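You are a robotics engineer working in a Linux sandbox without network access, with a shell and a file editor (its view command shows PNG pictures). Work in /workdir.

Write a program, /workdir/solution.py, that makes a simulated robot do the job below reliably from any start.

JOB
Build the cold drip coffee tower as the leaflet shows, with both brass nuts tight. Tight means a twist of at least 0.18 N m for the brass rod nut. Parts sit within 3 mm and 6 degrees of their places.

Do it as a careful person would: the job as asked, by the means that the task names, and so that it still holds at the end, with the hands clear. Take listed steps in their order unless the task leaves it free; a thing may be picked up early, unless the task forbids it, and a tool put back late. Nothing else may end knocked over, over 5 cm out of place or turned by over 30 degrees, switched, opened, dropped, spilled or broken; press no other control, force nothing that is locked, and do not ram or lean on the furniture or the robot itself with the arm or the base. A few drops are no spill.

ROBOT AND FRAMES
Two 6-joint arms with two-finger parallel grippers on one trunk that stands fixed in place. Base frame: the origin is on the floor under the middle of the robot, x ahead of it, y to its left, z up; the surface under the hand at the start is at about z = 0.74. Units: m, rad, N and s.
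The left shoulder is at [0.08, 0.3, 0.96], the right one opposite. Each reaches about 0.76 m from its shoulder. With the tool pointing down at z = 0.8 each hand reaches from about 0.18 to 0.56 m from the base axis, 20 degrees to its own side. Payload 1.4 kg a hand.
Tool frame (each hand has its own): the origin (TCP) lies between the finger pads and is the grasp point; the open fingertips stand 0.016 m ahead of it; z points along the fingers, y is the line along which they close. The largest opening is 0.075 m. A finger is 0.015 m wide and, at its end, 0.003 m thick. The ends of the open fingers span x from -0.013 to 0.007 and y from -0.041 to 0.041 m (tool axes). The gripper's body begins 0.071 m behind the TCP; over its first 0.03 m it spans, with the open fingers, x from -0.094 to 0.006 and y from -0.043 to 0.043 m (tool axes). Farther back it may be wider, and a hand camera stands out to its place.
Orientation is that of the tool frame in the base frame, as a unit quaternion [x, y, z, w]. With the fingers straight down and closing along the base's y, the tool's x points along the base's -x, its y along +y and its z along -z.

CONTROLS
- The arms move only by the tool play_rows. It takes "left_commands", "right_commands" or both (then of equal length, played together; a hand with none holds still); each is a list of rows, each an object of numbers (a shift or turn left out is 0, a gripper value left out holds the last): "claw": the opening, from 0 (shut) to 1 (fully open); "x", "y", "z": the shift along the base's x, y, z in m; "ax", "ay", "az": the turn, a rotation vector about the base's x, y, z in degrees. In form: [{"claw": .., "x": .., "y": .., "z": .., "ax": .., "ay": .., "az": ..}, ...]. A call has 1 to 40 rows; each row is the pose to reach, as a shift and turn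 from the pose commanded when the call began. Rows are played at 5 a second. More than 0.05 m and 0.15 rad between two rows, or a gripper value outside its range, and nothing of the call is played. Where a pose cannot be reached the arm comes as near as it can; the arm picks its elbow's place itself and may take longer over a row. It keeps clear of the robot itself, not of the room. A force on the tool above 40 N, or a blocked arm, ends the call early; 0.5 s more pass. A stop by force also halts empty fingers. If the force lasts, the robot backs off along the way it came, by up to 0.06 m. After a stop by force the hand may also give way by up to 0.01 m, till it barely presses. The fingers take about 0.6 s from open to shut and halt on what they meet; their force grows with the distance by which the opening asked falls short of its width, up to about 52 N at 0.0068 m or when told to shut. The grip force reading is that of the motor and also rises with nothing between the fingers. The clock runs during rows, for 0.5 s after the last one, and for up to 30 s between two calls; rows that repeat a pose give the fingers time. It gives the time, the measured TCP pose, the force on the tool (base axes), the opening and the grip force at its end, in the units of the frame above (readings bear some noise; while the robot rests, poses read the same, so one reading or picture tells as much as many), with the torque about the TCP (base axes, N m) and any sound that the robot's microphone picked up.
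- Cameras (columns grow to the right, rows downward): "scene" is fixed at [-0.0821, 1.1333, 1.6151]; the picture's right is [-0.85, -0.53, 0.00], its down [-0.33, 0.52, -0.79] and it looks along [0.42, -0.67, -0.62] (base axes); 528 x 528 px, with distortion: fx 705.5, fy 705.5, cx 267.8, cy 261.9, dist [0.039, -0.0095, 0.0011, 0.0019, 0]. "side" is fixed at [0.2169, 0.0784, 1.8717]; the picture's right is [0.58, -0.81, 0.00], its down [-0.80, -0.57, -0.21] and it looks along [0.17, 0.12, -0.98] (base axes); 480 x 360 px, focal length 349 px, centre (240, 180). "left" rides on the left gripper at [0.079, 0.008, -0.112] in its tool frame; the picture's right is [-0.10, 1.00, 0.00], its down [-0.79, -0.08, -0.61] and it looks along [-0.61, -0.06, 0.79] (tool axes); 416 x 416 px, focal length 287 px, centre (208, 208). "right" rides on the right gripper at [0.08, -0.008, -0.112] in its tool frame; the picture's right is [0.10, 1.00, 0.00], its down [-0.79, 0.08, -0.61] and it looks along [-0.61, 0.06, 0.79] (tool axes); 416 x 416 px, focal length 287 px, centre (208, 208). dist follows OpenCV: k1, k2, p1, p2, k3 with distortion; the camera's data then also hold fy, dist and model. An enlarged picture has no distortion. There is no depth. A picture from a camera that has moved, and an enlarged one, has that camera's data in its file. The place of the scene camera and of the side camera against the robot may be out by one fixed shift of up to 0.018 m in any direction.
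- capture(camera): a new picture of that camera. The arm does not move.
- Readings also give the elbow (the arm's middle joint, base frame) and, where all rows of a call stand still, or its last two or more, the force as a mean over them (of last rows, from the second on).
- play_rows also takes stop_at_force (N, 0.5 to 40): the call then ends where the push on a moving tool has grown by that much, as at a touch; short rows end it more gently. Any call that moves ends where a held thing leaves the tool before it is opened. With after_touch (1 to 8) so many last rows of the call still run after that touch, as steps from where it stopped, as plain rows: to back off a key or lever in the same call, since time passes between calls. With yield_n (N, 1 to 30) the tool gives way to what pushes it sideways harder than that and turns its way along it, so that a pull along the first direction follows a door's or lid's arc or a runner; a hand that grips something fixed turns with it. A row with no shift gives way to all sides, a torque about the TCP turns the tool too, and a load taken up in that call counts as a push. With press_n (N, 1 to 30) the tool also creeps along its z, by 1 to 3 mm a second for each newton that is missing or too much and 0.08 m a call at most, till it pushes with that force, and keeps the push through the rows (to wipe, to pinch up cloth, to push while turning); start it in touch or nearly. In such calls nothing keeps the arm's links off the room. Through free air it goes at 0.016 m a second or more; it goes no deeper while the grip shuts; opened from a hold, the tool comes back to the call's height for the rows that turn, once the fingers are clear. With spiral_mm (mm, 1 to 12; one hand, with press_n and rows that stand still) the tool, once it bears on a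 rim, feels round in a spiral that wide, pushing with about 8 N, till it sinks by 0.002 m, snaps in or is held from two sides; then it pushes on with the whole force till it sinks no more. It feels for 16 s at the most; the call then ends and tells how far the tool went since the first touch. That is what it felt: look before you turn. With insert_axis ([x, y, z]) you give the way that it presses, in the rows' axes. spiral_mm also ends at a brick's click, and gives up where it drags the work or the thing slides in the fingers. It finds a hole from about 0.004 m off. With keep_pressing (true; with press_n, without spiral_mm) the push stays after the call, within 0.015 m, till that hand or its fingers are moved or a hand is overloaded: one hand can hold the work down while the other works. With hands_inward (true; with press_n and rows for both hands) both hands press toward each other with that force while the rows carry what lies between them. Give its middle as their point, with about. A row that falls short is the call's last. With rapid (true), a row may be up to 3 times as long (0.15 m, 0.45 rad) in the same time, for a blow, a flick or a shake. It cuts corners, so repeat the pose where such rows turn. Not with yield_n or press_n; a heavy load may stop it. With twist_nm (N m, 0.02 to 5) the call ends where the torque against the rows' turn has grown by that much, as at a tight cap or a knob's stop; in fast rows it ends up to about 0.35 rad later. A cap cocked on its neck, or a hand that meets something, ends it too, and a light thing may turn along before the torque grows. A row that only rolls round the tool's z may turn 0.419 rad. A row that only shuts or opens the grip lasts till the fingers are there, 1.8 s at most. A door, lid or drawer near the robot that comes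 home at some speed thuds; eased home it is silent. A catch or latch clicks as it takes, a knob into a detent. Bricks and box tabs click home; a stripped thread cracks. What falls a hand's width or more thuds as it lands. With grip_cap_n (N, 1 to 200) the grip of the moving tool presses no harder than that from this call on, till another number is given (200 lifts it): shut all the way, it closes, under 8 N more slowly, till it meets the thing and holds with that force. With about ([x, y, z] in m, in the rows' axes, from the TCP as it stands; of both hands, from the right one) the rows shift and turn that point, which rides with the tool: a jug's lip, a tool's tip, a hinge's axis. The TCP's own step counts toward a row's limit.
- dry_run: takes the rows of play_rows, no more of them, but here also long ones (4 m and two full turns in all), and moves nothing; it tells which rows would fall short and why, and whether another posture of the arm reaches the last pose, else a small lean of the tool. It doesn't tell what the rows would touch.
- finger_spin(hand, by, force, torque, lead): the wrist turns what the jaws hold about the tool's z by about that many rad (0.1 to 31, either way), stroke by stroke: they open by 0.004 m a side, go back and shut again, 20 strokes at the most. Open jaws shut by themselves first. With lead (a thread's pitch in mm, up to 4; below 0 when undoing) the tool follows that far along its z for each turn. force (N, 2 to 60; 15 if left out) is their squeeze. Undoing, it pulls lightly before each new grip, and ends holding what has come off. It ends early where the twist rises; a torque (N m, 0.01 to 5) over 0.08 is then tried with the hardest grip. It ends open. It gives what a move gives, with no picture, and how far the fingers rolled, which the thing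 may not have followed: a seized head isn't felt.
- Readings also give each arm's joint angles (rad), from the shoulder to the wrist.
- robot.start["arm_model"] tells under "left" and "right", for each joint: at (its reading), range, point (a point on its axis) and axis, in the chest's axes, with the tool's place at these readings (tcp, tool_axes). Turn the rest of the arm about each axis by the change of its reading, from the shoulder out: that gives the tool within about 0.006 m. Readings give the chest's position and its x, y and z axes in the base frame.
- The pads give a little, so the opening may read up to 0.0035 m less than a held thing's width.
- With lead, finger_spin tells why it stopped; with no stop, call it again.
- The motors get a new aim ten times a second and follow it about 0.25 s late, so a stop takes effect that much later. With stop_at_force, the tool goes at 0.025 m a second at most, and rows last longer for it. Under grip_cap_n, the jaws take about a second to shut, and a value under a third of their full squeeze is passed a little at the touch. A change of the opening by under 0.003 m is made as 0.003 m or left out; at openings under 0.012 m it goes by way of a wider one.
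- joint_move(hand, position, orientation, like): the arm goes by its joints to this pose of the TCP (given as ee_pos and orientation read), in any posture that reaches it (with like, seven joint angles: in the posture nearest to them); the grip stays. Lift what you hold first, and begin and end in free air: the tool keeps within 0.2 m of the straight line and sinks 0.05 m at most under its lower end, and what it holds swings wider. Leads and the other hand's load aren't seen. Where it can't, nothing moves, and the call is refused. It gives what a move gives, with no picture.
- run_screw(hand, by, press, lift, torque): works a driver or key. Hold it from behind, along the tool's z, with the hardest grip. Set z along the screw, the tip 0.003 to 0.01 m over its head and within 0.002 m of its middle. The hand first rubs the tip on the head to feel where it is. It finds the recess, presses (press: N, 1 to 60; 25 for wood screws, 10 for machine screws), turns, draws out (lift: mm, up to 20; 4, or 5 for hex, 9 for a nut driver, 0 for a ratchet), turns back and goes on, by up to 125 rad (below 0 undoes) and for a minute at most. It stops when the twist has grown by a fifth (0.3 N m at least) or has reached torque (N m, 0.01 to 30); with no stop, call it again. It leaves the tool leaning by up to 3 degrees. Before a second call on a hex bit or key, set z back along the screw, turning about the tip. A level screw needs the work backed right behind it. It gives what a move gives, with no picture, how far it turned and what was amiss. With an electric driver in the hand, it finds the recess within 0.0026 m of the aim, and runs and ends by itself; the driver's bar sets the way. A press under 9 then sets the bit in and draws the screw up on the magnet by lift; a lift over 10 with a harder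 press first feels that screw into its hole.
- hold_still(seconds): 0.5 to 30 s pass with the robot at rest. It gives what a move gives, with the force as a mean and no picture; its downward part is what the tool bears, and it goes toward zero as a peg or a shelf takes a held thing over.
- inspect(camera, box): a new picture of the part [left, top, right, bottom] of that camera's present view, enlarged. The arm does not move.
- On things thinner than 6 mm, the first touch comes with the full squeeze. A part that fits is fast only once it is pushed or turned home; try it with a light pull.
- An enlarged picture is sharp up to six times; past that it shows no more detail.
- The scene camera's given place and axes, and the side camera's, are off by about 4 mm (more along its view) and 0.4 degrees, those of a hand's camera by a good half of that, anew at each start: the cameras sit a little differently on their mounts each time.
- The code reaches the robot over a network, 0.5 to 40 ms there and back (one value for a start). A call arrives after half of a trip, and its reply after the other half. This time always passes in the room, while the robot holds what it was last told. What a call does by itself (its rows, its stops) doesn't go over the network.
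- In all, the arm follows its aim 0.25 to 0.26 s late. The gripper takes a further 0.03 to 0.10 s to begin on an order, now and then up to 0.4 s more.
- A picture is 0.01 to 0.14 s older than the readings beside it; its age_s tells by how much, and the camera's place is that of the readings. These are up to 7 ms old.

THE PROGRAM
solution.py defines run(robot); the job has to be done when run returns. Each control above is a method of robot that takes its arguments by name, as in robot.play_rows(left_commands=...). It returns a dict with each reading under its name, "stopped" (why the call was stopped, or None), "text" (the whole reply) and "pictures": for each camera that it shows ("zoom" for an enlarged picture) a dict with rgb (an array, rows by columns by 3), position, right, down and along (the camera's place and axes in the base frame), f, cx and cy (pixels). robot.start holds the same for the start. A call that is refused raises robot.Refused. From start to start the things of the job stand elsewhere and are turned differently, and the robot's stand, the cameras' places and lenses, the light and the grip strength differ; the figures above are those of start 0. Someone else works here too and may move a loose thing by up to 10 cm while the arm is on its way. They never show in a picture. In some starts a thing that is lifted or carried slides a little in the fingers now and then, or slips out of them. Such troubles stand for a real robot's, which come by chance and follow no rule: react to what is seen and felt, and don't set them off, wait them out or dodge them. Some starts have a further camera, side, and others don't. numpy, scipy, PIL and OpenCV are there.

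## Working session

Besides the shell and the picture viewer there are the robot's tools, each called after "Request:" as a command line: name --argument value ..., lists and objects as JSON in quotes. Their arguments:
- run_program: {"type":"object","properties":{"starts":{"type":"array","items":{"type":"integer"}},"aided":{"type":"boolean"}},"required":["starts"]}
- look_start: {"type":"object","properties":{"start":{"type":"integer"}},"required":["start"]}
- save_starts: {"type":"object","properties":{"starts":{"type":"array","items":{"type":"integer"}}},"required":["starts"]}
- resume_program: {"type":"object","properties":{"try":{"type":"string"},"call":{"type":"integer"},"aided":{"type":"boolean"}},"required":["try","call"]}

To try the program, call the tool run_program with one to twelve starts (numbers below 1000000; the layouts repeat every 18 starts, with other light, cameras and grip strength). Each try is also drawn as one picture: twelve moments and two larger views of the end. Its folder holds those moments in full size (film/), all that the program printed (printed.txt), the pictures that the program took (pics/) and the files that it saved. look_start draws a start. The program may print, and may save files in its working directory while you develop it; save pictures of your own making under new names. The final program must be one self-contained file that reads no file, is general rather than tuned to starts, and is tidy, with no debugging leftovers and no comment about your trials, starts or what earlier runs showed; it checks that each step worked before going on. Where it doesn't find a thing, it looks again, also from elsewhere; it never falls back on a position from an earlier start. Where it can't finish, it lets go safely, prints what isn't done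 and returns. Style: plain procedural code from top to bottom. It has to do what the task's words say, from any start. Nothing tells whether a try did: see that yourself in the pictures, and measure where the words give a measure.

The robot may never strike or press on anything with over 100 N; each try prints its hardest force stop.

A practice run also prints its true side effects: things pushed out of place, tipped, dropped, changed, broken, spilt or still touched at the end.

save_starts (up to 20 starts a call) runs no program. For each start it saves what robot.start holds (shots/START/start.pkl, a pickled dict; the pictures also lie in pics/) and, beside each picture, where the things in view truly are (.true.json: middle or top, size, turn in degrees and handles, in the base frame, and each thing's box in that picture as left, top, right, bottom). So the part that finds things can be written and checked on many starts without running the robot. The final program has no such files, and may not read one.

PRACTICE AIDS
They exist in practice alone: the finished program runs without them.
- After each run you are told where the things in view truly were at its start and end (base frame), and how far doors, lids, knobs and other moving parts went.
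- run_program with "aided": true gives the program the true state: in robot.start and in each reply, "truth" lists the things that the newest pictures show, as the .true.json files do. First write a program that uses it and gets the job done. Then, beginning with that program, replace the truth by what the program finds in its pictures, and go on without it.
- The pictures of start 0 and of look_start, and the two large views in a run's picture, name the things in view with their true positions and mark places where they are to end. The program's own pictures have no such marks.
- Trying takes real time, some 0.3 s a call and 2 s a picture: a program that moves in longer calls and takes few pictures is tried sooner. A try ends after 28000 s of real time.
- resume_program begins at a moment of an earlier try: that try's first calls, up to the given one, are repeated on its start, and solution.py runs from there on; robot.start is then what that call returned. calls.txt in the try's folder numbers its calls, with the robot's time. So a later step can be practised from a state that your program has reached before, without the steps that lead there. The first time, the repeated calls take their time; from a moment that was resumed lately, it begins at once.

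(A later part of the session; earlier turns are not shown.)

```bash
cd /workdir && cat tools/brief.py tools/lg.sh tools/build.sh dev/hooks.py; wc -l src/*
```

```text
import sys,re
for r in sys.argv[1:]:
    out=[];last=None
    for l in open('/workdir/runs/%s/log.txt'%r.replace('_','_start')):
        w=l.split()
        if len(w)<3: continue
        s=' '.join(w[2:]); x=None
        if 'STEP' in s: x='| %s %s'%(w[0],re.search(r"'(\w+)'",s).group(1))
        elif s.startswith('plan '): m=re.search(r"\('(\w)\w+', 'tilt (-?\d+)', (\w)",s); x=m and m.group(1)+m.group(2)+('' if m.group(3)=='T' else '>tbl') or 'NOPLAN'
        elif s.startswith(('STOPPED','SOUND')): x='!%s@%s'%('left' if 'left the tool' in s else s[6:30],w[0])
        elif s.startswith('bring_obs'): x='o'
        elif len(w)>3 and w[3]=='False' and w[2] not in('dip',): x=w[2][:7]+'@'+w[0]
        elif s.startswith(('search_for','end','Trace','draw_','MOVED','ABORT','PRESS')): x=s[:16]
        if x and x.split('@')[0]==last and '|' not in x: out[-1]+='+'
        elif x: out.append(x); last=x.split('@')[0]
    print(r,' '.join(out)); print()
#!/bin/bash
# lg.sh run from to [pattern] [width]
awk -v a=$2 -v b=$3 '$1>=a && $1<=b' /workdir/runs/$1/log.txt | grep -E "${4:-.}" | sed -E 's/^ *([0-9]+) +[0-9]+ +/\1 /; s/ +/ /g; s/\[ /[/g; s/ \]/]/g; s/ yaw [-0-9.]+//; s/([0-9])\.([] ])/\1\2/g; s/([^0-9])0\./\1./g; s/True/T/; s/False/F/' | cut -c1-${5:-110}
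#!/bin/bash
# build.sh final | build.sh dev [stop step] [state.pkl] [extra hook file]
cd /workdir; cat src/*.py > solution.py
if [ "$1" != final ]; then
  cat dev/hooks.py >> solution.py
  echo "STOP = ${2:-99}" >> solution.py
  python3 -c "import sys,base64;f='$3';print('import base64\nRESUME =', 'base64.b64decode(%r)'%base64.b64encode(open(f,'rb').read()) if f not in ('','-') else None)" >> solution.py
  [ -n "$4" ] && cat $4 >> solution.py
fi
python3 -c "import solution" && wc -l solution.py


# ================================================================ DEV HOOKS
import pickle, time, os, traceback, copy
np.set_printoptions(precision=1, suppress=True, linewidth=200)
DEV = dict(calls=0, t=0.0, n=0, truth=[], log=[], moves=[], step=-1, t0=time.time(), last=None)
def log(*a):
    DEV['log'].append('%4d %5.0f ' % (DEV['calls'], DEV['t']) + ' '.join(str(x) for x in a))
class Spy:
    def __init__(s, r): s.r = r; s.start = r.start; s.Refused = r.Refused
    def __getattr__(s, name):
        def call(**kw):
            if DEV['calls'] > DEV.get('limit', 1e9): log('ABORT'); raise SystemExit
            rep = getattr(s.r, name)(**kw); DEV['calls'] += 1; DEV['t'] = rep.get('t', DEV['t']); DEV['truth'] = rep.get('truth') or DEV['truth']
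            if 'left_ee_pos' in rep: DEV['last'] = rep
            if rep.get('stopped'): log('STOPPED', rep['stopped'])
            for k in rep:
                if 'sound' in k or 'hear' in k: log('SOUND', rep[k])
            for line in rep.get('text', '').splitlines():
                if any(w in line.lower() for w in ('sound', 'hear', 'thud', 'crack', 'short', 'click')) and 'spindle' not in line: log('TEXT', line[:200])
            return rep
        return call
def hook(name):
    def deco(f):
        g = globals()[name]
        globals()[name] = lambda *a, **k: f(g, *a, **k)
    return deco
def overlay(views, tag, size=520):
    ims = []
    for view in views:
        k = size / view['rgb'].shape[0]
        I = cv2.resize(np.clip(view['rgb'], 0, 255).astype(np.uint8), None, fx=k, fy=k)
        for t in THINGS:
            if in_sight(view, t):
                for p in project(view, outline(view, t, surroundings())[0]):
                    if abs(p).max() < 5000: cv2.circle(I, tuple((((p + .5) * k - .5) * 16).round().astype(int)), 8, (255, 0, 255), -1, cv2.LINE_AA, 4)
        c = cv2.resize(view['clear'], I.shape[1::-1], interpolation=0); I[cv2.morphologyEx(c, cv2.MORPH_GRADIENT, np.ones((2, 2))) > 0] = (255, 255, 0)
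        ims.append(I)
    if ims: cv2.imwrite('o%04d_%s.jpg' % (DEV['calls'], tag), np.hstack(ims)[:, :, ::-1])
def rel(T):
    L = inverse(the('base')['T']) @ T
    return '%s lean %s yaw %.1f' % (L[:3, 3] / MM, L[:2, 2] / DEG, yaw_of(L) / DEG)
def slim(v): return {k: x for k, x in v.items() if k not in ('rgb', 'maps')} | dict(T=v['T'].copy(), clear=np.packbits(v['clear']))
@hook('make_view')
def _(g, picture, camera):
    return dict(g(picture, camera), jpg=cv2.imencode('.jpg', np.clip(picture['rgb'], 0, 255).astype(np.uint8), [1, 95, cv2.IMWRITE_JPEG_SAMPLING_FACTOR, cv2.IMWRITE_JPEG_SAMPLING_FACTOR_444])[1])
def dump(tag, views, thing=None):
    pickle.dump(dict(views=[slim(v) for v in views], things=THINGS, thing=thing, tint=TABLE_TINT, arms=ARMS, truth=DEV['truth']), open('v%04d_%s.pkl' % (DEV['calls'], tag), 'wb'))
@hook('watch')
def _(g, robot, thing, *a, **k):
    views = g(robot, thing, *a, **k); dump(thing['kind'], views, thing); return views
@hook('refit')
def _(g, views, thing, *a, **k):
    T0 = thing['T'].copy(); V0 = [v['T'].copy() for v in views]; r = g(views, thing, *a, **k); p = middle_of(thing)
    log(' refit', thing['kind'], r, rel(thing['T']), 'moved', twist_between(T0, thing['T']) / [MM, MM, MM, DEG, DEG, DEG],
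        *['%s %.2f/%.1f %s' % (v['camera'][:2], *support([v], thing, surroundings(), 1.2), (apply(v['T'] @ inverse(T), p) - p) / MM) for v, T in zip(views, V0)])
    overlay(views, thing['kind']); return r
@hook('poise')
def _(g, robot, hand, mark, goal, *a, **k):
    n = DEV['calls']; r = g(robot, hand, mark, goal, *a, **k)
    log(' poise', r, DEV['calls'] - n, -course(hand, mark, goal)[1] / [MM, MM, MM, DEG, DEG, DEG], 'h %.1f' % (((tool_now(hand) @ mark)[2, 3] - goal[2, 3]) / MM), 'el %.2f' % links_now(hand)[2]); return r
@hook('stroke')
def _(g, robot, hand, centre, tool, angle, longest, twists):
    n = len(twists); r = g(robot, hand, centre, tool, angle, longest, twists)
    log(' stroke', round(r[0] / DEG), round(r[1], 2), [round(100 * x) for x in twists[n:]], DEV['last'][hand + '_torque'][2], ARMS[hand]['opening']); return r
@hook('dip')
def _(g, robot, hand, point, z, *a):
    n = DEV['calls']; q = links_now(hand); r = g(robot, hand, point, z, *a)
    log(' dip', r, DEV['calls'] - n, '%.1f' % ((apply(tool_now(hand), point)[2] - z) / MM), 'dq', ((links_now(hand) - q) * 1e3).round().astype(int), 'lag', ((ARMS[hand]['aim'] - ARMS[hand]['gears']) * 1e3).round().astype(int)); return r
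@hook('follow')
def _(g, robot, hand, path, opening=None, free=True):
    q0 = links_now(hand); d0 = ARMS[hand]['friction'] * usual_drag(path[-1]); l0 = ARMS[hand]['aim'] - ARMS[hand]['gears']; r = g(robot, hand, path, opening, free)
    DEV['moves'].append(dict(call=DEV['calls'], hand=hand, q0=q0, path=np.array(path), q1=links_now(hand), drag=d0, lag0=l0, lag=ARMS[hand]['aim'] - ARMS[hand]['gears'], free=free, rest=ARMS[hand]['rest'], wrench=DEV['last'][hand + '_force'] + DEV['last'][hand + '_torque'])); return r
@hook('lower')
def _(g, robot, hand, goal, *a):
    n = DEV['calls']; part = ARMS[hand]['held']; r = g(robot, hand, goal, *a)
    log(' lower', r, DEV['calls'] - n, twist_between(goal, part['T']) / [MM, MM, MM, DEG, DEG, DEG], 'F', DEV['last'][hand + '_force']); return r
@hook('press')
def _(g, robot, hand, depth):
    n = DEV['calls']; T = tool_now(hand); g(robot, hand, depth); log('PRESS', '%.1f' % (depth / MM), DEV['calls'] - n, twist_between(T, tool_now(hand)) / [MM, MM, MM, DEG, DEG, DEG])
@hook('seated')
def _(g, robot, hand, part, *a):
    r = g(robot, hand, part, *a); c = middle_of(part)
    for t in sorted(DEV['truth'], key=lambda t: np.linalg.norm(t['centre'] - c))[:1]: log(' TRUTH', t['name'], t['centre'], t['foot_top_z'], t['tilt'], t['yaw'])
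    return r
@hook('set_opening')
def _(g, robot, hand, *a):
    r = g(robot, hand, *a); log(' opening', a, ARMS[hand]['opening'], DEV['last'][hand + '_grasp_force']); return r
@hook('plan_move')
def _(g, part, place):
    t = time.time(); r = g(part, place)
    log('plan', part['kind'], part['T'][:3, 3] / MM, r and (r[0], 'tilt %.0f' % (180 - lean_of(part['T'] @ r[1]) / DEG), 'seat' in r[2]), '%.1fs' % (time.time() - t)); return r
@hook('plan_righting')
def _(g, part):
    t = time.time(); r = g(part)
    log('plan', part['kind'], part['T'][:3, 3] / MM, r and (r[0], 'tilt %.0f' % (180 - lean_of(part['T'] @ r[1]) / DEG), False), 'RIGHT', part['T'][:3, 2], r and round(lean_of(r[2]['T']) / DEG), '%.1fs' % (time.time() - t)); return r
@hook('find_again')
def _(g, views, part, *a):
    dump('find', views, part); r = g(views, part, *a); log(' found', r, middle_of(part) / MM, part['T'][:3, 2], '%.2f' % support(views, part, surroundings())[0]); return r
@hook('take_view')
def _(g, *a):
    DEV['recent'] = DEV.get('recent', [])[-1:] + [g(*a)]; return DEV['recent'][-1]
@hook('check_way_up')
def _(g, robot, part):
    g(robot, part); dump('wayup', DEV['recent'], part); log('WAYUP', part['T'][2, 2]); c = middle_of(part)
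    for t in sorted(DEV['truth'], key=lambda t: np.linalg.norm(t['centre'] - c))[:1]: log(' TRUTH', t['name'], t['centre'], t['foot_top_z'], t['tilt'], t['yaw'])
@hook('plan_strokes')
def _(g, nut):
    r = g(nut); log('strokes', r and (r[0], 'tilt %.0f' % (180 - lean_of(r[1]) / DEG), round(r[2] / DEG))); return r
for _name in ('tighten', 'start_thread', 'set_down', 'bring_observer', 'pick', 'put', 'seated', 'search_for', 'find_again', 'travel', 'line_up', 'look_at', 'plan_placing', 'find_tower', 'draw_nearer', 'notice_moves'):
    @hook(_name)
    def _(g, *a, _name=_name, **k):
        r = g(*a, **k)
        if _name == 'line_up':
            if r is None: log(_name, False)
        elif _name == 'plan_placing':
            if r[0] is None or r[1]: log(_name, r[0] is not None, r[1])
        elif _name == 'notice_moves':
            if r: log('MOVED')
        elif not r or _name not in ('travel', 'line_up', 'look_at'): log(_name, bool(r))
        return r
@hook('take_stock')
def _(g, views):
    log('stock before', missing_kinds(), *['%s %.2f' % (t['kind'][:4], support(views, t, surroundings(), 1.2)[0]) for t in THINGS], 'real %.0f' % (time.time() - DEV['t0']))
    g(views); log('stock after', missing_kinds()); DEV['views'] = views
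def checkpoint():
    pickle.dump((ARMS, THINGS, TABLE_TINT, FIXED_CAMERAS, HAND_LENSES, DEV['step'], DEV['calls']), open('state%02d.pkl' % (DEV['step'] + 1), 'wb'))
    open('log.txt', 'w').write('\n'.join(DEV['log']) + '\n')
@hook('survey')
def _(g, robot):
    if RESUME:
        a, t, c, f, h, DEV['skip'], DEV['calls'] = pickle.loads(RESUME)
        ARMS.update(a); THINGS[:] = t; TABLE_TINT.update(c); FIXED_CAMERAS.update(f); HAND_LENSES.update(h); return True
    r = g(robot); dump('survey', DEV.pop('views'))
    for hand in HANDS: log('cal', hand, ARMS[hand]['calibration'] * SPREAD * 1e3)
    log('base', *[(t['T'][:2, 3] / MM, round(yaw_of(t['T']) / DEG, 1)) for t in THINGS if t['kind'] in ('base', 'leaflet')], list(FIXED_CAMERAS))
    checkpoint(); return r
@hook('clear_the_site')
def _(g, robot):
    if DEV.get('skip', -1) < 0: g(robot)
@hook('do_step')
def _(g, robot, *a):
    DEV['step'] += 1
    if DEV['step'] <= DEV.get('skip', -1): return True
    if DEV['step'] >= STOP: raise SystemExit
    DEV['limit'] = DEV['calls'] + 330 * (time.time() - DEV['t0'] < 7000)
    log('==== STEP', DEV['step'], a, 'real %.0f' % (time.time() - DEV['t0'])); r = g(robot, *a); checkpoint(); return r
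@hook('run')
def _(g, robot):
    try: g(Spy(robot))
    except SystemExit: pass
    except Exception: log(traceback.format_exc()); print(traceback.format_exc()[-150:])
    import resource; log('end real %.0f cpu %.0f mem %.0f' % (time.time() - DEV['t0'], time.process_time(), resource.getrusage(0).ru_maxrss / 1e3)); print('step', DEV['step'], DEV['log'][-1])
    open('log.txt', 'w').write('\n'.join(DEV['log']) + '\n'); pickle.dump(DEV['moves'], open('moves.pkl', 'wb'))
    82 src/10_head.py
   176 src/20_shapes.py
   359 src/30_vision.py
   147 src/40_arm.py
   142 src/45_body.py
   202 src/50_motion.py
   302 src/60_survey.py
   184 src/65_watch.py
   150 src/70_grasp.py
   250 src/80_steps.py
    96 src/85_nuts.py
    94 src/90_run.py
  2184 total
```

```bash
cd /workdir && python3 tools/brief.py 024_36 024_37 024_38 024_39 024_40 024_41 024_42 024_51
```

```text
024_36 | 75 mat l18 o | 125 beaker l60 o | 164 long l60 o | 223 long r60 o | 275 yoke l25 o | 318 cup l11 o | 362 sieve l25 o PRESS 1.7 7 [ 0. | 420 spreader r44 o++ | 467 short l32 o | 512 short r44 o | 548 yoke l25 o | 586 nut l18 o | 797 nut l25 o | 1004 flask l25 o | 1043 valve l44 o | 1089 lid l32 o end real 3426 cp

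024_37 r32>tbl | 98 mat r18 o | 131 beaker r25 o | 169 long l60 o | 227 long r80 found@232 find_ag@232 o | 270 yoke l25>tbl !left@285 travel@285 line_up@285 put@285 search_for True l52 o | 341 cup r32 o++ | 393 sieve r25 o PRESS 1.5 6 [ 1. | 452 spreader r39 o++ lower@486 o++ lower@507 o++ | 535 short l48 o lower@572 o | 602 short r39 o | 642 yoke r25 o | 683 nut r32 o | 942 nut r32 o++ | 1188 flask l60 o | 1231 valve r44 o PRESS 9.0 7 [ 0. | 1285 lid r39 o end real 3898 cp

024_38 travel@76 look_at@76 | 135 mat l18 o | 168 beaker l18 o | 207 long l60 o | 257 long r60 o | 314 yoke l32 o | 365 cup l25 o | 406 sieve l25 o+ | 450 spreader r52 o | 495 short l32 o | 540 short r48 o | 583 yoke l25 MOVED pick@590 l25 o | 632 nut l25 o | 873 nut l39 o | 1104 flask l52 o | 1149 valve r68 o | 1199 lid l39 o end real 3726 cp

024_39 | 75 mat l32 MOVED pick@80 l39 plan_pl@93 put@93 l18 o | 161 beaker l56 !left@177 !thud@177 travel@177 line_up@177+ put@179 o+ seated@193 found@200 find_ag@200 found@219 find_ag@219 search_for True r60>tbl found@238 find_ag@238 MOVED pick@239 r60>tbl search_for True r54>tbl line_up@288 l25 o | 336 long l60 o | 386 long r60 o | 439 yoke l25 o | 481 cup l25 o | 524 sieve r48 o | 571 spreader r44 o | 602 short l32 o | 648 short l44 o | 692 yoke l25 o | 742 nut l32 o | 976 nut r48 !left@990 !thud@990 travel@990 line_up@990 put@990 search_for True r48 o | 1236 flask l32 o | 1286 valve r64 o | 1330 lid l39 o end real 3827 cp

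024_40 | 75 mat l18 o | 111 beaker r25 o | 156 long l60 o | 201 long l60 o | 255 yoke l25 o | 296 cup l18 o | 337 sieve l25 o | 384 spreader r32 o | 423 short l32 o | 471 short r32 o | 519 yoke r39 o | 561 nut l32 o start_t@601 !left@603 line_up@604 put@604 find_to@611 o | 787 nut l25 o | 1059 flask l60 o | 1109 valve r56 o | 1173 lid l32 o end real 3503 cp

024_41 | 76 mat l18 o | 109 beaker l3 o | 154 long l60 o | 193 long r60 o | 240 yoke l25 found@246 find_ag@246 o | 276 cup l25 o | 319 sieve l17>tbl l25 o | 385 spreader l32 o | 429 short l25 o | 465 short r48 o | 517 yoke l18 o | 559 nut l11 MOVED pick@567 l18 o | 780 nut l25 o !left@1006+ | 1032 flask l32 o | 1073 valve l48 o PRESS 9.2 8 [ 1. | 1126 lid l32 o end real 3549 cp

024_42 | 75 mat l4 o | 120 beaker r25 o | 157 long l60 o | 206 long r60 o | 259 yoke r32 o | 312 cup l18 o | 354 sieve l25 o | 407 spreader l25 o | 449 short l56 o | 509 short r32 o | 561 yoke l25 o | 611 nut l18 o | 811 nut r32 o | 1025 flask l39 o | 1071 valve r52 o PRESS 8.8 7 [ 2. o+ seated@1141 r50 o | 1195 lid l32 o end real 3520 cp

024_51 | 75 mat NOPLAN draw_nearer True l48 o | 153 beaker r56 o++ seated@218 l64 o | 260 long l60 o | 322 long r60 o | 369 yoke l48 o | 426 cup l48 found@432 find_ag@432 o++ seated@477 l53 o | 527 sieve l48 o | 575 spreader r52 o | 616 short l48 o++ seated@676 l52 found@681 find_ag@681 o+ | 739 short r56 o | 803 yoke r52 o | 885 nut l48 o start_t@931+ ABORT end real 2944 cp
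```

```bash
cd /workdir && cat src/80_steps.py src/85_nuts.py src/90_run.py
```

```text
# ---------------------------------------------------------------- taking and placing

def holding(hand):
    """Tells whether the hand still has its part; if not, that part counts as lost."""
    arm = ARMS[hand]
    if arm["held"] and arm["opening"] < 0.35 * GRIPS[arm["held"]["kind"]][1] * MM:
        arm["held"].update(lost=True, fallen=True)
        arm["held"] = None
    return arm["held"] is not None


def reach_for(robot, hand, part, grasp):
    """Brings the hand down to a pose on a part, guided by its camera. Tells whether it got there,
    and by how much the hand truly stands off its reckoned place."""
    kind, expected, pad = part["kind"], part["T"], pose(np.eye(3), PAD)
    views = watch(robot, part, middle_of(part), 0.16)
    moved = notice_moves(views, expected[:3, 3])
    for height in (SHAPES[kind]["height"] - (GRIPS[kind][0] - 8) * MM, 0.0):
        # The second, grazing view may show no more than half of a glossy part's outline.
        if not refit(views, part, on_table(part, 5)) and (height or support(views, part, surroundings())[0] < 0.4):
            part["lost"] = True
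        error = arm_error(views, hand, middle_of(part))
        target = shifted(part["T"] @ grasp, -error)
        if part.get("lost") or moved or np.linalg.norm(twist_between(expected, part["T"]) * [1, 1, 1, 0, 0, 0.1]) > 0.01:
            return False, error
        if height:
            glide(robot, hand, shifted(target, UP * height))
            views = [take_view(robot, hand)]
    if not poise(robot, hand, pad, target @ pad, 5 * MM, 1.1 * MM):
        return False, error
    dip(robot, hand, PAD, apply(target, PAD)[2])
    return apply(tool_now(hand), PAD)[2] < apply(target, PAD)[2] + 3 * MM, error


def pick(robot, hand, part, grasp):
    """Takes a part up. Tells whether the hand then holds it."""
    arm, kind = ARMS[hand], part["kind"]
    over = shifted(part["T"] @ grasp, UP * hover_height(kind))
    if not travel(robot, hand, solve_joints(hand, over), wide_opening(kind)):
        return False
    there, error = reach_for(robot, hand, part, grasp)
    if there:
        set_opening(robot, hand, 0, GRIPS[kind][2])
        arm["held"], arm["grip"] = part, inverse(tool_now(hand)) @ shifted(part["T"], -error)
        arm["grip"][1, 3] = 0
    glide(robot, hand, shifted(tool_now(hand), UP * (over - tool_now(hand))[2, 3]), 0.01, free=False)
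    return holding(hand)


def sight_load(robot, hand, centre, slide=0.2):
    """Measures how the held part lies against the things round centre. Tells from how many sides it was seen."""
    arm = ARMS[hand]
    part = arm["held"]
    sides = examine(robot, part, centre, slide)[1]
    if sides:
        arm["grip"] = inverse(tool_now(hand)) @ part["T"]
    part["T"] = tool_now(hand) @ arm["grip"]
    return sides


def bring_observer(robot, hand, centre, attempt):
    """Has the idle hand's camera look at centre from the working hand's side."""
    sight = centre - lens_now(hand)["T"][:3, 3]
    aside, elevation = ((75, 25), (45, 20), (110, 35))[attempt % 3]
    look_at(robot, OTHER[hand], centre, np.arctan2(sight[1], sight[0]) + SIDE[hand] * aside * DEG, elevation * DEG)


def plan_placing(hand, place):
    """The easiest of the turns that the held part may have at its place, and how far over that it is let go."""
    part = ARMS[hand]["held"]
    turns = np.array([upright(0, 0, 0, yaw) for yaw in ((0, np.pi) if part["kind"] == "yoke" else HEADINGS)])
    tools = pose_of(place) @ turns @ inverse(ARMS[hand]["grip"])
    costs, drops = strain(hand, tools, place["drop"], place["over"] + 0.015, narrow_opening(part["kind"]), without(THINGS, part))
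    costs = over_stroke(costs + slope_cost(tools), place["turn"])
    level, index = np.unravel_index(costs.argmin(), costs.shape)
    return turns[index] if np.isfinite(costs.min()) else None, drops[level]


def line_up(robot, hand, place, turned, attempt):
    """Brings the held part just over the mouth of its fit, till it is seen to be on course.
    Later attempts aim a little aside. Returns the part's goal, or None."""
    arm = ARMS[hand]
    part = arm["held"]
    aside = 1.2 * MM * (attempt > 1) * turn(UP * 2.4 * attempt)[0]
    above = shifted(pose_of(place) @ turned, UP * (place["over"] + 0.02)) @ inverse(arm["grip"])
    if not (travel(robot, hand, solve_joints(hand, above)) and holding(hand)):
        return None
    centre = pose_of(place)[:3, 3] + UP * place["over"]
    vantages = [0, 1, 2] if "seat" in place else []
    if vantages and not can_see(OTHER[hand], part):
        bring_observer(robot, hand, centre, vantages.pop(0))
    for look in range(7):
        sides = sight_load(robot, hand, centre, 1.0 if attempt and not look else 0.2)
        while sides < 2 and vantages:
            bring_observer(robot, hand, centre, vantages.pop(0))
            sides = sight_load(robot, hand, centre)
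        goal = shifted(pose_of(place) @ turned, aside)
        over, mouth = (shifted(goal, UP * place[level]) for level in ("over", "gate"))
        miss = course(hand, arm["grip"], over)[1]
        if not (holding(hand) and (sides or "seat" not in place)) or np.linalg.norm(miss * [1, 1, 0, 0.1, 0.1, 0.1]) > 0.035:
            break
        miss *= [1, 1, 0, 0.012, 0.012, 0.06 * (part["kind"] == "yoke")]
        if look and np.linalg.norm(miss) < place["leeway"] * (0.9 + look / 8):
            ready = place["gate"] in (0, place["over"]) or poise(robot, hand, arm["grip"], mouth, 6 * MM, place["leeway"] / 2)
            return goal if ready and holding(hand) else None
        if not (poise(robot, hand, arm["grip"], over, 7 * MM, place["leeway"] / 2) and holding(hand)):
            break
    return None


def press(robot, hand, depth):
    """Pushes straight down, 3 N harder at a time, till the tool has sunk by depth. Then it eases off."""
    arm, start = ARMS[hand], tool_now(hand)
    for force in range(3, 28, 3):
        links = solve_joints(hand, shifted(start, UP * (tool_now(hand) - start)[2, 3]))
        push = -3 * jacobian(frames_at(hand, links), start[:3, 3])[2] / STIFFNESS
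        done = play(robot, hand, [arm["aim"] + links - links_now(hand) + push] * 3)
        gained = (start - tool_now(hand))[2, 3] - force * FLEX
        if gained > depth or not (done and holding(hand)):
            break
    glide(robot, hand, shifted(start, -UP * gained), free=False)


def lower(robot, hand, goal, gate, drop):
    """Lowers the held part through the mouth of its fit, to the height drop over its goal.
    Tells whether it is there, or at least so deep in its fit that it can't miss its seat."""
    arm = ARMS[hand]
    part, grip = arm["held"], arm["grip"]
    foot, floor = grip[:3, 3], goal[2, 3] + drop
    entered = gate - drop <= 7 * MM or dip(robot, hand, foot, goal[2, 3] + gate - 7 * MM, 2.5 * MM)
    if part["kind"] in ("valve", "sieve") and gate:
        # A plug may sit tight in its vessel's neck.
        dip(robot, hand, foot, floor, MM)
        home = min(floor + 3.5 * MM, goal[2, 3] + gate - 6 * MM)
        for _ in range(2):
            if holding(hand) and home < part["T"][2, 3] < goal[2, 3] + gate:
                press(robot, hand, part["T"][2, 3] - home + 1.5 * MM)
        return holding(hand) and part["T"][2, 3] < home + 2 * MM
    if not entered:
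        return False
    if part["kind"] in ("long", "short"):
        # In a light grip, a spindle follows its rod instead of binding on it.
        set_opening(robot, hand, 0, 12)
    forget_friction(hand)
    stalls = 0
    while part["T"][2, 3] > floor + 12 * MM and stalls < 3 and holding(hand):
        z = max(part["T"][2, 3] - 0.03, floor + 5 * MM)
        glide(robot, hand, shifted(goal, UP * (z - goal[2, 3])) @ inverse(grip), 0.006, free=False)
        stalls += int((part["T"][2, 3] - z) / (7 * MM))
    if part["T"][2, 3] < floor + 15 * MM:
        dip(robot, hand, foot, floor, MM)
    return holding(hand) and part["T"][2, 3] < floor + np.clip(0.4 * (gate - drop), 2.5 * MM, 0.025)


def ease_off(robot, hand, opening):
    """Takes the strain out of the arm, and opens the hand."""
    play(robot, hand, [ARMS[hand]["gears"]])
    set_opening(robot, hand, opening)


def put(robot, hand, place):
    """Sets the held part into a place, lets go and draws the hand up. Tells whether it got that far."""
    arm = ARMS[hand]
    part = arm["held"]
    for attempt in range(5):
        rise = pose_of(place)[2, 3] + place["over"] + 0.015 - part["T"][2, 3]
        if rise > 0 and np.linalg.norm((pose_of(place) - part["T"])[:2, 3]) < 0.02:
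            glide(robot, hand, shifted(tool_now(hand), UP * rise), 0.01, free=False)
        turned, drop = plan_placing(hand, place) if holding(hand) and attempt < 4 else (None, 0.0)
        if turned is None:
            break
        goal = line_up(robot, hand, place, turned, attempt)
        if goal is not None and lower(robot, hand, goal, place["gate"], drop):
            if not place["turn"] or start_thread(robot, hand, place):
                arm["held"] = None
                part["lost"] = part["fallen"] = "seat" not in place and (drop > 5 * MM or lean_of(goal) > 1)
                ease_off(robot, hand, narrow_opening(part["kind"]))
                lift = min(place["over"] - drop, TABLE + ROD_TOP + 0.03 - tool_now(hand)[2, 3])
                glide(robot, hand, shifted(tool_now(hand), UP * max(hover_height(part["kind"]), lift)), 0.012)
                return True
    return False


def set_down(robot, hand):
    """Leaves the held part on a free spot of the table, upright if the grasp allows it.
    Tells whether the hand is then empty."""
    part = ARMS[hand]["held"]
    for lean, drop in ((0.0, 4.5 * MM), (0.0, 0.02), (np.pi / 2, 0.02), (np.pi, 0.02)):
        for T in free_spots(part, [hand])[:30]:
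            if holding(hand):
                put(robot, hand, table_place(resting(part["kind"], *T[:2, 3], yaw_of(T), lean), drop))
    return not holding(hand)


def lift_nearer(robot, hand, part):
    """Pinches a part as little short of its middle as need be, and stands it nearer. Tells whether there was a way to try."""
    kind, heading = part["kind"], bearing(hand, middle_of(part))
    height, width, _ = GRIPS[kind]
    for short in np.arange(2, 6 + width / 4, 2):
        spot = part["T"][:3, 3] + turn(UP * heading) @ [-short * MM, 0, (height + 5) * MM]
        tools = np.array([tool_pose(spot, heading, tilt * DEG) @ upright(*-PAD) for tilt in range(30, 90)])
        costs = strain(hand, tools, 0, hover_height(kind), wide_opening(kind), THINGS)[0][0]
        if np.isfinite(costs.min()):
            return not pick(robot, hand, part, inverse(part["T"]) @ tools[costs.argmin()]) or set_down(robot, hand)
    return False


def drag_nearer(robot, hand, part):
    """Drags a flat part toward the robot, with shut fingers in its hole. Tells whether there was a way to try."""
    heading = bearing(hand, middle_of(part))
    inward = -turn(UP * heading)[:, 0]
    spot = part["T"][:3, 3] + UP * (SHAPES[part["kind"]]["height"] + 5 * MM) + inward * 4 * MM
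    tools = np.array([tool_pose(spot, heading + aside * DEG, tilt) @ upright(0, 0, 0, roll * DEG) @ upright(*-PAD)
                      for tilt in TILTS[8:] for aside in (-12, 0, 12) for roll in range(-105, 106, 15)])
    pull = inward * np.clip(np.linalg.norm((part["T"] - ARMS[hand]["mount"])[:2, 3]) - 0.66, 0.03, 0.08)
    costs = sum(strain(hand, shifted(tools, pull * share), 0, 0.03, 0.0, without(THINGS, part))[0][0] for share in (0, 0.5, 1))
    tool = tools[costs.argmin()]
    if np.isfinite(costs.min()) and travel(robot, hand, solve_joints(hand, shifted(tool, UP * 0.03)), 0.0):
        if reach_for(robot, hand, part, inverse(part["T"]) @ tool)[0]:
            way = np.array([shifted(tool_now(hand), pull * share) for share in np.linspace(0, 1, 16)])
            follow(robot, hand, solve_joints(hand, way) + SHOULDER * 0.03, free=False)
            part["T"], part["lost"] = shifted(part["T"], pull), True
        glide(robot, hand, shifted(tool_now(hand), UP * 0.04), 0.01, free=False)
    return np.isfinite(costs.min())


def draw_nearer(robot, part):
    """Fetches a part that stands too far off for a proper grasp. Tells whether there was a way to try."""
    distance, hand = min((np.linalg.norm((part["T"] - ARMS[h]["mount"])[:2, 3]), h) for h in HANDS)
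    fetch = drag_nearer if part["kind"] in ("lid", "yoke") else lift_nearer
    return distance > 0.62 and park(robot, OTHER[hand], middle_of(part)[None]) and fetch(robot, hand, part)


def seated(robot, hand, part, place):
    """Looks at a part that a hand has let go, in doubt from other sides too. Tells whether it sits in its place."""
    for attempt in range(3):
        if attempt:
            bring_observer(robot, hand, middle_of(part), attempt)
        part["T"] = upright(*pose_of(place)[:3, 3], yaw_of(part["T"]))
        views, sides = examine(robot, part, middle_of(part), 0.6)
        ideal = dict(part, T=upright(*pose_of(place)[:3, 3], yaw_of(part["T"])))
        near = np.linalg.norm(middle_of(part) - middle_of(ideal)) < 2 * place["leeway"] and lean_of(part["T"]) < 4 * DEG
        shares = [support(views, thing, without(surroundings(), part))[0] for thing in (part, ideal)]
        if sides and (near or shares[1] > shares[0] - 0.08):
            part["lost"] = part["fallen"] = False
            return True
    part["lost"] = part["fallen"] = not sides
    return False


# ---------------------------------------------------------------- the nuts

PITCH = 1.25 * MM
NUT_HOME = 190 * MM
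FIRST_TURN = 48 * DEG
LAG_SCATTER = np.array([5, 8, 12, 12, 5, 4]) * 1e-3
# Well over the 0.18 N m asked for, and short of the twist that would turn the tower on the table.
TIGHT = 0.26


def swivel(robot, hand, centre, tool, start, end, free=False):
    """Swings a tool pose round the upright axis through centre, from one angle to another.
    Returns the clockwise twist that the hand then exerts: the mean of its reading and what its joints' lag tells."""
    angles = np.linspace(start, end, int(abs(end - start) / 0.1) + 2)[1:]
    path = solve_joints(hand, np.array([upright(*centre, a) @ upright(*-centre) @ tool for a in angles]))
    forget_friction(hand)
    if not follow(robot, hand, path, free=free):
        return 0.0
    J = jacobian(frames_at(hand, links_now(hand)), centre)[[0, 1, 2, 5]] / (STIFFNESS * LAG_SCATTER)
    load = np.linalg.lstsq(J.T, (links_now(hand) - path[-1]) / LAG_SCATTER, rcond=None)[0]
    return (load[3] + ARMS[hand]["torque"][2]) / 2


def start_thread(robot, hand, place):
    """Gives the held nut its first turn, if it is seen to sit on the rod's tip."""
    nut = ARMS[hand]["held"]
    if not sight_load(robot, hand, middle_of(nut)) or np.linalg.norm((nut["T"] - pose_of(place))[:3, 3]) > 2 * MM:
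        return False
    swivel(robot, hand, middle_of(nut), shifted(tool_now(hand), -1.5 * MM * UP), 0, -place["turn"])
    return True


def plan_strokes(nut):
    """The hand, first grasp and angle of the longest clockwise stroke that can be made with ease."""
    costs = {hand: strain_at(hand, nut, nut["T"], 0, 0.025, wide_opening("nut")) + TILTS[:, None] ** 2 for hand in HANDS}
    plans = []
    for hand in HANDS:
        for angle in np.array([120, 96, 72, 48, 30]) * DEG:
            total = over_stroke(costs[hand], angle) + 3 / angle
            plans.append((total.min(), hand, grasps("nut").reshape(-1, 4, 4)[total.argmin()], angle))
    cost, *plan = min(plans, key=lambda plan: plan[0])
    return plan if np.isfinite(cost) else None


def stroke(robot, hand, centre, tool, angle, longest, twists):
    """Turns the gripped nut by up to the angle, in steps that shorten as its twist grows over that of the
    first steps, till it is tight or the fingers begin to roll off it. Notes each step's twist.
    Returns the angle turned and the most that the twist grew."""
    turned = grown = peak = 0.0
    while turned < angle - DEG and ARMS[hand]["opening"] > 0.02 and grown < TIGHT and (peak < 0.15 or grown > peak - 0.03):
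        step = min(longest if grown < 0.05 else max(TIGHT + 0.04 - grown, 3 * DEG), angle - turned)
        twists.append(swivel(robot, hand, centre, tool, -turned, -turned - step))
        turned += step
        grown = twists[-1] - np.clip(np.median(twists[:24]), 0.03, 0.08)
        peak = max(peak, grown)
    return turned, peak


def tighten(robot, nut):
    """Runs a nut down its rod stroke by stroke. Tells whether it ended tight and is seen to be home."""
    plan = plan_strokes(nut)
    if plan is None:
        return False
    hand, grasp, angle = plan
    opening, twists, peaks, tight = wide_opening("nut"), [], np.zeros(5), False
    park(robot, OTHER[hand], middle_of(nut)[None])
    if not travel(robot, hand, solve_joints(hand, shifted(nut["T"] @ grasp, UP * 0.025)), opening):
        return False
    for count in range(int(9 * 2 * np.pi / angle)):
        if count % 4 == 0:
            views = watch(robot, nut, middle_of(nut), 0.11)
            refit(views, nut, loosen(nut, 0.5), 0.6)
            error = arm_error(views, hand, middle_of(nut))
        nut["T"] = the("base")["T"] @ nut["seat"]
        centre, tool = middle_of(nut) - error, shifted(nut["T"] @ grasp, -error)
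        for _ in range(3):
            if np.linalg.norm(apply(tool_now(hand), PAD) - apply(tool, PAD)) > 2.5 * MM:
                glide(robot, hand, tool)
        far = nut["seat"][2, 3] > NUT_HOME + 1.2 * PITCH
        set_opening(robot, hand, 0, 36 if far else 200)
        turned, peak = stroke(robot, hand, centre, tool, angle, angle if far else 18 * DEG, twists)
        peaks = np.r_[peaks[1:], peak]
        # Weak fingers roll off the nut again and again, a little short of the twist aimed at.
        tight = peaks[-2:].min() > TIGHT or np.median(peaks) > 0.8 * TIGHT
        nut["seat"] = upright(*nut["seat"][:2, 3], max(NUT_HOME, nut["seat"][2, 3] - PITCH * turned / (2 * np.pi)))
        ease_off(robot, hand, opening)
        if tight or not turned or peaks.min() > 0.15:
            break
        swivel(robot, hand, centre, tool, -turned, 0, free=True)
    glide(robot, hand, shifted(tool_now(hand), UP * 0.025))
    home = {"on": the("base"), "seat": upright(*nut.pop("seat")[:2, 3], NUT_HOME), "leeway": MM}
    if seated(robot, hand, nut, home):
        nut["seat"] = home["seat"]
    return tight and "seat" in nut


# ---------------------------------------------------------------- the job

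# The leaflet's steps: the kind of part, what it fits on, its place along the base, and three heights of its
# foot (mm): when seated, where it has to find its way into its fit, and where it clears what is already there.
STEPS = (("mat", "base", 0, 20, 24, 24),
         ("beaker", "base", 0, 29, 29, 29),
         ("long", "base", 1, 20, 200, 200),
         ("long", "base", -1, 20, 200, 200),
         ("yoke", "base", 0, 108, 200, 200),
         ("cup", "yoke", 0, 102, 118, 118),
         ("sieve", "cup", 0, 105.5, 121, 158),
         ("spreader", "cup", 0, 152, 158, 158),
         ("short", "base", 1, 118, 200, 200),
         ("short", "base", -1, 118, 200, 200),
         ("yoke", "base", 0, 180, 200, 200),
         ("nut", "base", 1, 197.5, 200, 200),
         ("nut", "base", -1, 197.5, 200, 200),
         ("flask", "yoke", 0, 174, 190, 190),
         ("valve", "flask", 0, 178, 193, 260),
         ("lid", "flask", 0, 254, 260, 281))


def tower_place(kind, host, side, seat, gate, over):
    return {"on": max((thing for thing in THINGS if thing["kind"] == host), key=lambda thing: thing["T"][2, 3]),
            "seat": upright(side * ROD_X, 0, seat * MM), "gate": (gate - seat) * MM, "over": (over - seat) * MM,
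            "drop": np.clip(gate - seat - 8, 4.5, 68) * MM * (kind not in ("nut", "valve")),
            "turn": FIRST_TURN * (kind == "nut"), "leeway": MM}


def bring(robot, part, place):
    """Brings a part to a place, with detours and new tries as needed. Tells whether it is seen to sit there."""
    for _ in range(14):
        if not recover(robot, part):
            break
        plan = plan_move(part, place) if lean_of(part["T"]) < 1 else plan_righting(part)
        if plan is None:
            if lean_of(part["T"]) < 1 and not draw_nearer(robot, part):
                break
            continue
        hand, grasp, target = plan
        park(robot, OTHER[hand], np.array([middle_of(part), pose_of(target)[:3, 3]]))
        tool = part["T"] @ grasp
        if not pick(robot, hand, part, grasp):
            part.setdefault("failed", []).append(tool)
        elif not put(robot, hand, target) and holding(hand):
            if not set_down(robot, hand):
                break
        elif target is place and np.linalg.norm((pose_of(place) - part["T"])[:2, 3]) < 0.03:
            if seated(robot, hand, part, place):
                return True
    return False


def clear_the_site(robot):
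    """Moves parts aside that the growing tower would hem in."""
    base, built = the("base")["T"], []
    for kind, _, side, seat, *_ in STEPS:
        for part in [t for t in loose_parts() if t["kind"] == kind and np.linalg.norm((t["T"] - base)[:2, 3]) < 0.25]:
            THINGS.extend(built)
            later = min(taking_strain(hand, part, part["T"]).min() for hand in HANDS)
            THINGS[:] = without(THINGS, *built)
            if later > 4:
                now, hand = min((taking_strain(hand, part, part["T"]).min(), hand) for hand in HANDS)
                if now < later - 1:
                    bring(robot, part, table_place(free_spots(part, [hand])[0]))
        built.append({"kind": kind, "T": base @ upright(side * ROD_X, 0, seat * MM)})


def do_step(robot, kind, host, side, *heights):
    """Adds one part to the tower. Tells whether it is seen to sit there, and if it is a nut, whether it is tight."""
    place = tower_place(kind, host, side, *heights)
    part = max((thing for thing in loose_parts() if thing["kind"] == kind),
               key=lambda thing: side * apply(inverse(pose_of(place)), thing["T"][:3, 3])[0])
    for _ in range(4):
        if "seat" not in part:
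            if not bring(robot, part, place):
                break
            part["seat"], part["T"] = place["seat"], pose_of(place)
        if kind != "nut" or tighten(robot, part):
            return True
    return False


def run(robot):
    if not survey(robot):
        print("Nothing built. Not found:", ", ".join(missing_kinds()))
        return
    clear_the_site(robot)
    for number, step in enumerate(STEPS):
        if not do_step(robot, *step):
            print("Not done:", ", ".join(kind for kind, *_ in STEPS[number:]))
            break
    for hand in HANDS:
        park(robot, hand)
```

```bash
cd /workdir && tools/lg.sh 024_start51 885 1220 'stroke|refit|start_t|lower|plan|seated|TRUTH|ABORT' 170 | head -70
```

```text
885 refit yoke 2 [.1 .3 180.4] lean [-.3 .7] moved [-.3 .1 .4 .3 -.7 .1] le .95/.9 [.2 .2 -.3] ri .89/.7 [1.6 4.1 -2.1] sc 1.00/.5 [0 .1 .1] si 1.00/.3 [-.1 -.1 -.1]
885 TRUTH wooden yoke [.604, .01, .925] [.92, .93] 0 90.0
885 seated T
885 plan nut [473.4 179.8 740] ('left', 'tilt 48', T) 1.4s
891 refit nut 2 [158.8 136.6 0] lean [0 0] moved [0 .3 0 0 0 0] le .94/1.0 [-.4 .3 -.1] sc .55/.8 [.1 -.1 -.1] si .79/1.0 [.1 .2 -0]
893 refit nut 0 [159.3 138.2 0] lean [0 0] moved [-1.6 .5 0 0 0 0] le .57/1.0 [-1.3 -1 -0]
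907 refit nut 0 [69.3 -.2 216] lean [-.7 -.3] moved [4.3 -1.2 -1 .2 -.1 -0] le .55/.7 [1.5 -1.2 -.1] ri .60/.5 [1.1 -.3 -.5] sc .57/.4 [.1 -0 -0]
907 refit nut 2 [70.5 .3 214.6] lean [1.2 -9.4] moved [0 .5 -.1 1.4 .9 0] le .71/.8 [0 -0 .1] ri .68/.4 [.1 .2 -.1] sc .55/.4 [0 0 -0]
916 refit nut 2 [69.3 1.4 207.7] lean [1.5 1.3] moved [-1.8 -.2 -.1 .3 -.5 -0] le .82/.7 [.2 -0 -.4] ri .65/.3 [1 -.3 -.5] sc .81/.4 [-0 -0 -.2] si .88/.6 [-0 .1 -.1]
923 refit nut 2 [70.4 -.3 209.9] lean [-.9 .4] moved [.6 .4 -.4 .7 .6 -0] le .87/.8 [-.1 -.2 -.6] ri .57/.4 [1 -.4 -.5] sc .73/.4 [-0 -0 -.2] si .97/.7 [-0 .1 -.1]
927 lower T 4 [-3.4 .5 1 .1 .8 0] F [-4.3, 2.0, .8]
931 refit nut 2 [69.4 3.2 199.5] lean [-.6 3.4] moved [.2 -1.2 1 .6 -4.2 -0] le .57/.7 [.2 -1.4 0] ri .55/.4 [1.1 -.1 -.7] sc .65/.4 [-0 -0 -.1] si 1.00/.5 [-.1 .1 -.1]
931 start_thread F
937 refit nut 2 [70.1 2 217.9] lean [.3 .9] moved [1.4 1.2 -0 -.2 -1.4 0] le .55/.7 [1.4 .5 -.2] ri .84/.4 [1 -.3 -.6] sc .42/.4 [-.1 -0 -.2] si .90/.5 [-.1 .1 -.1]
946 refit nut 2 [67.7 .8 212.2] lean [2.4 -1.2] moved [-1.4 -1.7 -.2 -1 3.2 -0] le .82/.7 [.4 -1.3 .1] ri .79/.4 [1.1 -.1 -.7] sc .26/.4 [-0 -0 -.1] si .79/.5 [-0 .1 -.1]
958 refit nut 2 [70.7 -.7 206.3] lean [-.8 -1.4] moved [.1 1.2 -.4 .7 2.2 0] le .82/.8 [.9 .2 -.2] ri .87/.3 [1 -.3 -.6] sc .35/.4 [-.1 -0 -.1] si .95/.5 [-0 .1 -.1]
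963 lower T 5 [.4 .9 .7 1 2.2 .2] F [-4.4, 2.7, 3.2]
967 refit nut 2 [70.9 -.7 199.6] lean [-1.2 -.3] moved [.3 -.1 1.4 .2 -1.8 0] le .69/.8 [1.1 .1 .8] ri 1.00/.2 [1.1 -.1 -.7] sc .39/.3 [-.1 0 -.1] si .95/.5 [-.1 .1 -.1]
967 start_thread F
973 refit nut 2 [69.3 3.8 212.3] lean [.1 -1.9] moved [-.3 .2 -1.3 -.6 1 0] le .72/.8 [.4 -1 -.4] ri .67/.4 [.9 -.5 -.5] sc .73/.4 [-.1 -0 -.2] si .67/.4 [-.1 .1 -.1]
981 refit nut 2 [70.1 .6 207.8] lean [.7 .9] moved [-.4 -1.3 .2 -.5 -.1 -0] le .79/.7 [0 -1.4 -.4] ri .59/.4 [.9 -.5 -.5] sc .70/.4 [-.1 -0 -.2] si 1.00/.5 [-0 .2 -.1]
990 refit nut 2 [72.5 -1.1 207.4] lean [.3 1.5] moved [.2 1.1 -0 -.1 0 -0] le .79/.7 [.3 -.1 -.5] ri .61/.3 [.9 -.6 -.5] sc .77/.4 [-.1 -0 -.2] si .90/.7 [-0 .1 -.1]
995 refit nut 2 [70.4 -.1 206.1] lean [1.3 1] moved [-.1 -.3 .2 -.1 .1 -0] le .81/.7 [.2 -.7 -.2] ri .63/.4 [.9 -.5 -.5] sc .82/.4 [-.1 -0 -.2] si .92/.6 [-0 .1 -.1]
997 lower T 2 [-.1 -.4 .6 -1 -.4 .2] F [-3.1, 1.4, 1.8]
1001 refit nut 2 [71 -.5 198.3] lean [.7 .1] moved [.4 .2 .2 .2 .2 -0] le .79/.7 [.4 -.7 -0] ri .50/.4 [1.2 .1 -.8] sc .78/.4 [-0 0 -.1] si .95/.5 [.1 .1 -.1]
1002 start_thread T
1009 refit nut 2 [70.5 -.4 197.7] lean [.2 .9] moved [.5 .4 .2 -.2 -.9 0] le .64/1.0 [1.1 .2 -.4] ri 1.00/1.0 [1.1 -.5 -.7] sc 1.00/.7 [-.1 -0 -.2] si .88/1.0 [0 .1 -0]
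1009 TRUTH brass rod nut [.605, .08, .945] [.937, .953] 0 56.0
1009 seated T
1009 strokes ('left', 'tilt 52', 72)
1015 refit nut 2 [70.3 -.2 197.8] lean [0 0] moved [.1 .2 .3 0 0 0] le .65/1.0 [1.7 .1 0] sc 1.00/.7 [-.1 0 -.2] si 1.00/.4 [-.1 0 -.1]
1018 stroke 72 .04 [12] .12 .0243
1024 stroke 72 .04 [12] .16 .0249
1030 stroke 72 .02 [10] .09 .0247
1036 stroke 72 .05 [13] .1 .0243
1042 refit nut 2 [70.3 -.4 196.9] lean [0 0] moved [.2 .2 .1 0 0 0] le .74/1.0 [1.8 .5 -.1] sc .00/.0 [-.1 -0 -.1] si 1.00/.5 [-.1 -0 -.1]
1047 stroke 72 .05 [13] .11 .0249
1053 stroke 72 .02 [10] .07 .0245
1061 stroke 72 .02 [10] .08 .0245
1069 stroke 72 .0 [6] .06 .0249
1075 refit nut 2 [70.4 -.3 195.8] lean [0 0] moved [.3 .4 .1 0 0 0] le .72/1.0 [1.9 .7 .1] sc .00/.0 [-.1 -.1 -.2] si 1.00/.5 [-.1 -0 -.1]
1078 stroke 72 .01 [9] .13 .0243
1084 stroke 72 .02 [10] .08 .0249
1090 stroke 72 .04 [12] .13 .0249
1096 stroke 72 .02 [10] .11 .0245
1102 refit nut 2 [70.4 -.3 194.9] lean [0 0] moved [.3 .4 .1 0 0 0] le .74/1.0 [2.1 .9 -.2] sc .00/.0 [-.1 -.1 -.2] si 1.00/.5 [-.1 -.1 -.1]
1105 stroke 72 .05 [13] .12 .0249
1111 stroke 72 .02 [10] .09 .0245
1119 stroke 72 .02 [10] .08 .0245
1127 stroke 72 .06 [14] .13 .0249
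1133 refit nut 2 [70.4 -.4 193.8] lean [0 0] moved [.3 .5 0 0 0 0] le .83/1.0 [1.9 .4 0] sc .00/.0 [-.1 -.1 -.2] si 1.00/.5 [-0 0 -.1]
1136 stroke 72 .05 [13] .11 .0245
1142 stroke 72 .03 [11] .12 .0245
1148 stroke 72 .02 [10] .11 .0249
1154 stroke 72 .02 [10] .08 .0245
1160 refit nut 2 [70.4 -.3 192.8] lean [0 0] moved [.4 .5 .1 0 0 0] le .72/1.0 [1.9 .9 0] sc .00/.0 [-.1 -.1 -.2] si 1.00/.5 [-.1 0 -.1]
1163 stroke 72 .0 [4] .01 .0245
1169 stroke 72 .01 [9] .09 .0249
1175 stroke 72 .04 [12] .1 .0243
1181 stroke 72 .06 [14] .1 .0249
1187 refit nut 2 [70.4 -.5 191.8] lean [0 0] moved [.4 .5 0 0 0 0] le .72/1.0 [1.6 .8 0] sc .00/.0 [-.1 -.1 -.2] si 1.00/.5 [-0 0 -.1]
1193 stroke 72 .04 [10, 8, 7, 12] .12 .0247
1202 stroke 72 .02 [8, 5, 7, 10] .1 .0241
1211 stroke 72 .01 [6, 6, 9, 9] .12 .0247
1216 ABORT
```

```bash
cd /workdir && tools/lg.sh 024_start40 561 640 '.' 190 | head -50
```

```text
561 refit yoke 2 [-.1 .7 180.5] lean [0 .4] moved [-.6 .1 .5 -0 -.4 -.1] le .94/.9 [.5 .3 .2] ri .98/.7 [-.2 1.5 -.6] sc .98/.6 [-0 .1 -.2] si .99/.6 [-.1 -.3 -.4]
561 TRUTH wooden yoke [.454, .06, .925] [.92, .93] 0 -90.0
561 seated T
561 ==== STEP 11 ('nut', 'base', 1, 197.5, 200, 200) real 1123
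561 plan nut [350 71.9 740] ('left', 'tilt 32', T) 3.3s
567 refit nut 2 [12.3 107.7 0] lean [0 0] moved [.1 -.3 0 0 0 0] le 1.00/1.0 [-1 -1.5 -1] sc .95/.7 [.1 0 -.2] si 1.00/.8 [-.1 -.2 -.2]
569 refit nut 1 [12 107.5 0] lean [0 0] moved [.2 -.3 0 0 0 0] le 1.00/1.0 [-.2 -.6 -1.2]
570 poise T 1 [.3 .5 0 -0 .3 .2] h 3.8 el 2.33
572 dip T 2 -.9 dq [-4 11 3 0 -2 0] lag [0 22 6 -2 -9 -5]
573 opening (0, 25) .0252 22.5
574 pick T
577 bring_observer F
581 refit nut 2 [68.8 -.7 217.5] lean [0 -1.1] moved [.6 -1.8 -1.3 .3 1 0] le 1.00/.7 [.7 -1.6 -1] ri .94/.3 [-.7 0 -.5] sc .73/.3 [-0 .1 -.2] si .00/.1 [-.1 -.4 -.5]
589 poise T 8 [.3 -0 0 -.4 -.2 -0] h 4.7 el 1.65
593 refit nut 2 [69.1 -.4 205.2] lean [.2 3.2] moved [0 -.7 .5 .5 -2.4 0] le .95/.7 [.6 -2.3 -1] ri .81/.4 [-.7 0 -.4] sc .81/.3 [-0 .1 -.2] si .44/.2 [-0 -.4 -.4]
597 dip F 4 2.0 dq [-5 14 0 1 -3 0] lag [3 41 2 3 14 -7]
597 lower T 4 [-.8 -2.1 2 .3 -2.5 -.3] F [-4.8, 3.4, 3.5]
601 refit nut 2 [69.3 -.2 199.9] lean [.2 3.3] moved [1 1.4 .4 -.5 -.9 0] le 1.00/.7 [1.4 -1 -.6] ri .89/.3 [-.6 .3 -.5] sc .76/.3 [-0 .1 -.2] si .37/.1 [0 -.4 -.4]
601 start_thread F
603 STOPPED stopped in row 8 (left hand): the held thing left the tool; the commanded pose is now the measured one
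604 line_up F
604 put F
608 refit nut 0 [70 -.1 197.5] lean [0 0] moved [0 0 0 0 0 0] le .00/1.0 [.5 -2.2 -.1] ri .00/1.0 [-1.2 .5 -.3] sc .00/.8 [-0 0 -0] si .00/.7 [0 -0 -0]
611 find_tower F
611 refit nut 0 [40.6 -24.3 197.5] lean [0 0] moved [0 0 0 0 0 0] le .00/.9 [1.2 -2.1 -.8] ri .00/1.0 [-2.2 -.3 -.7] sc .00/.8 [0 .2 -.2] si .00/.7 [-.2 -.5 -.6]
612 bring_observer F
616 refit nut 2 [69.7 .1 197.9] lean [.1 1.5] moved [0 -.3 .4 .1 -1.5 -0] le 1.00/1.0 [1.3 -1.9 -.8] ri .69/1.0 [-2.4 -.4 -1.3] sc .98/1.0 [0 .2 -.2] si 1.00/1.0 [-.2 -.5 -.7]
616 TRUTH brass rod nut [.426, .154, .945] [.937, .953] 0 -151.0
616 seated T
616 strokes ('left', 'tilt 18', 120)
623 refit nut 2 [69.8 .1 197.8] lean [0 0] moved [-.1 -.2 .3 0 0 0] le .98/1.0 [1.6 -.5 -.9] sc 1.00/.8 [0 .2 -.2] si 1.00/1.0 [-.1 -.5 -.6]
625 opening (0, 36) .0246 33.8
627 stroke 120 .0 [5] .05 .0244
629 opening (.046,) .0456 .0
632 opening (0, 36) .0246 32.4
634 stroke 120 .02 [8] .12 .0244
636 opening (.046,) .0456 .0
639 opening (0, 36) .0244 33.1
```

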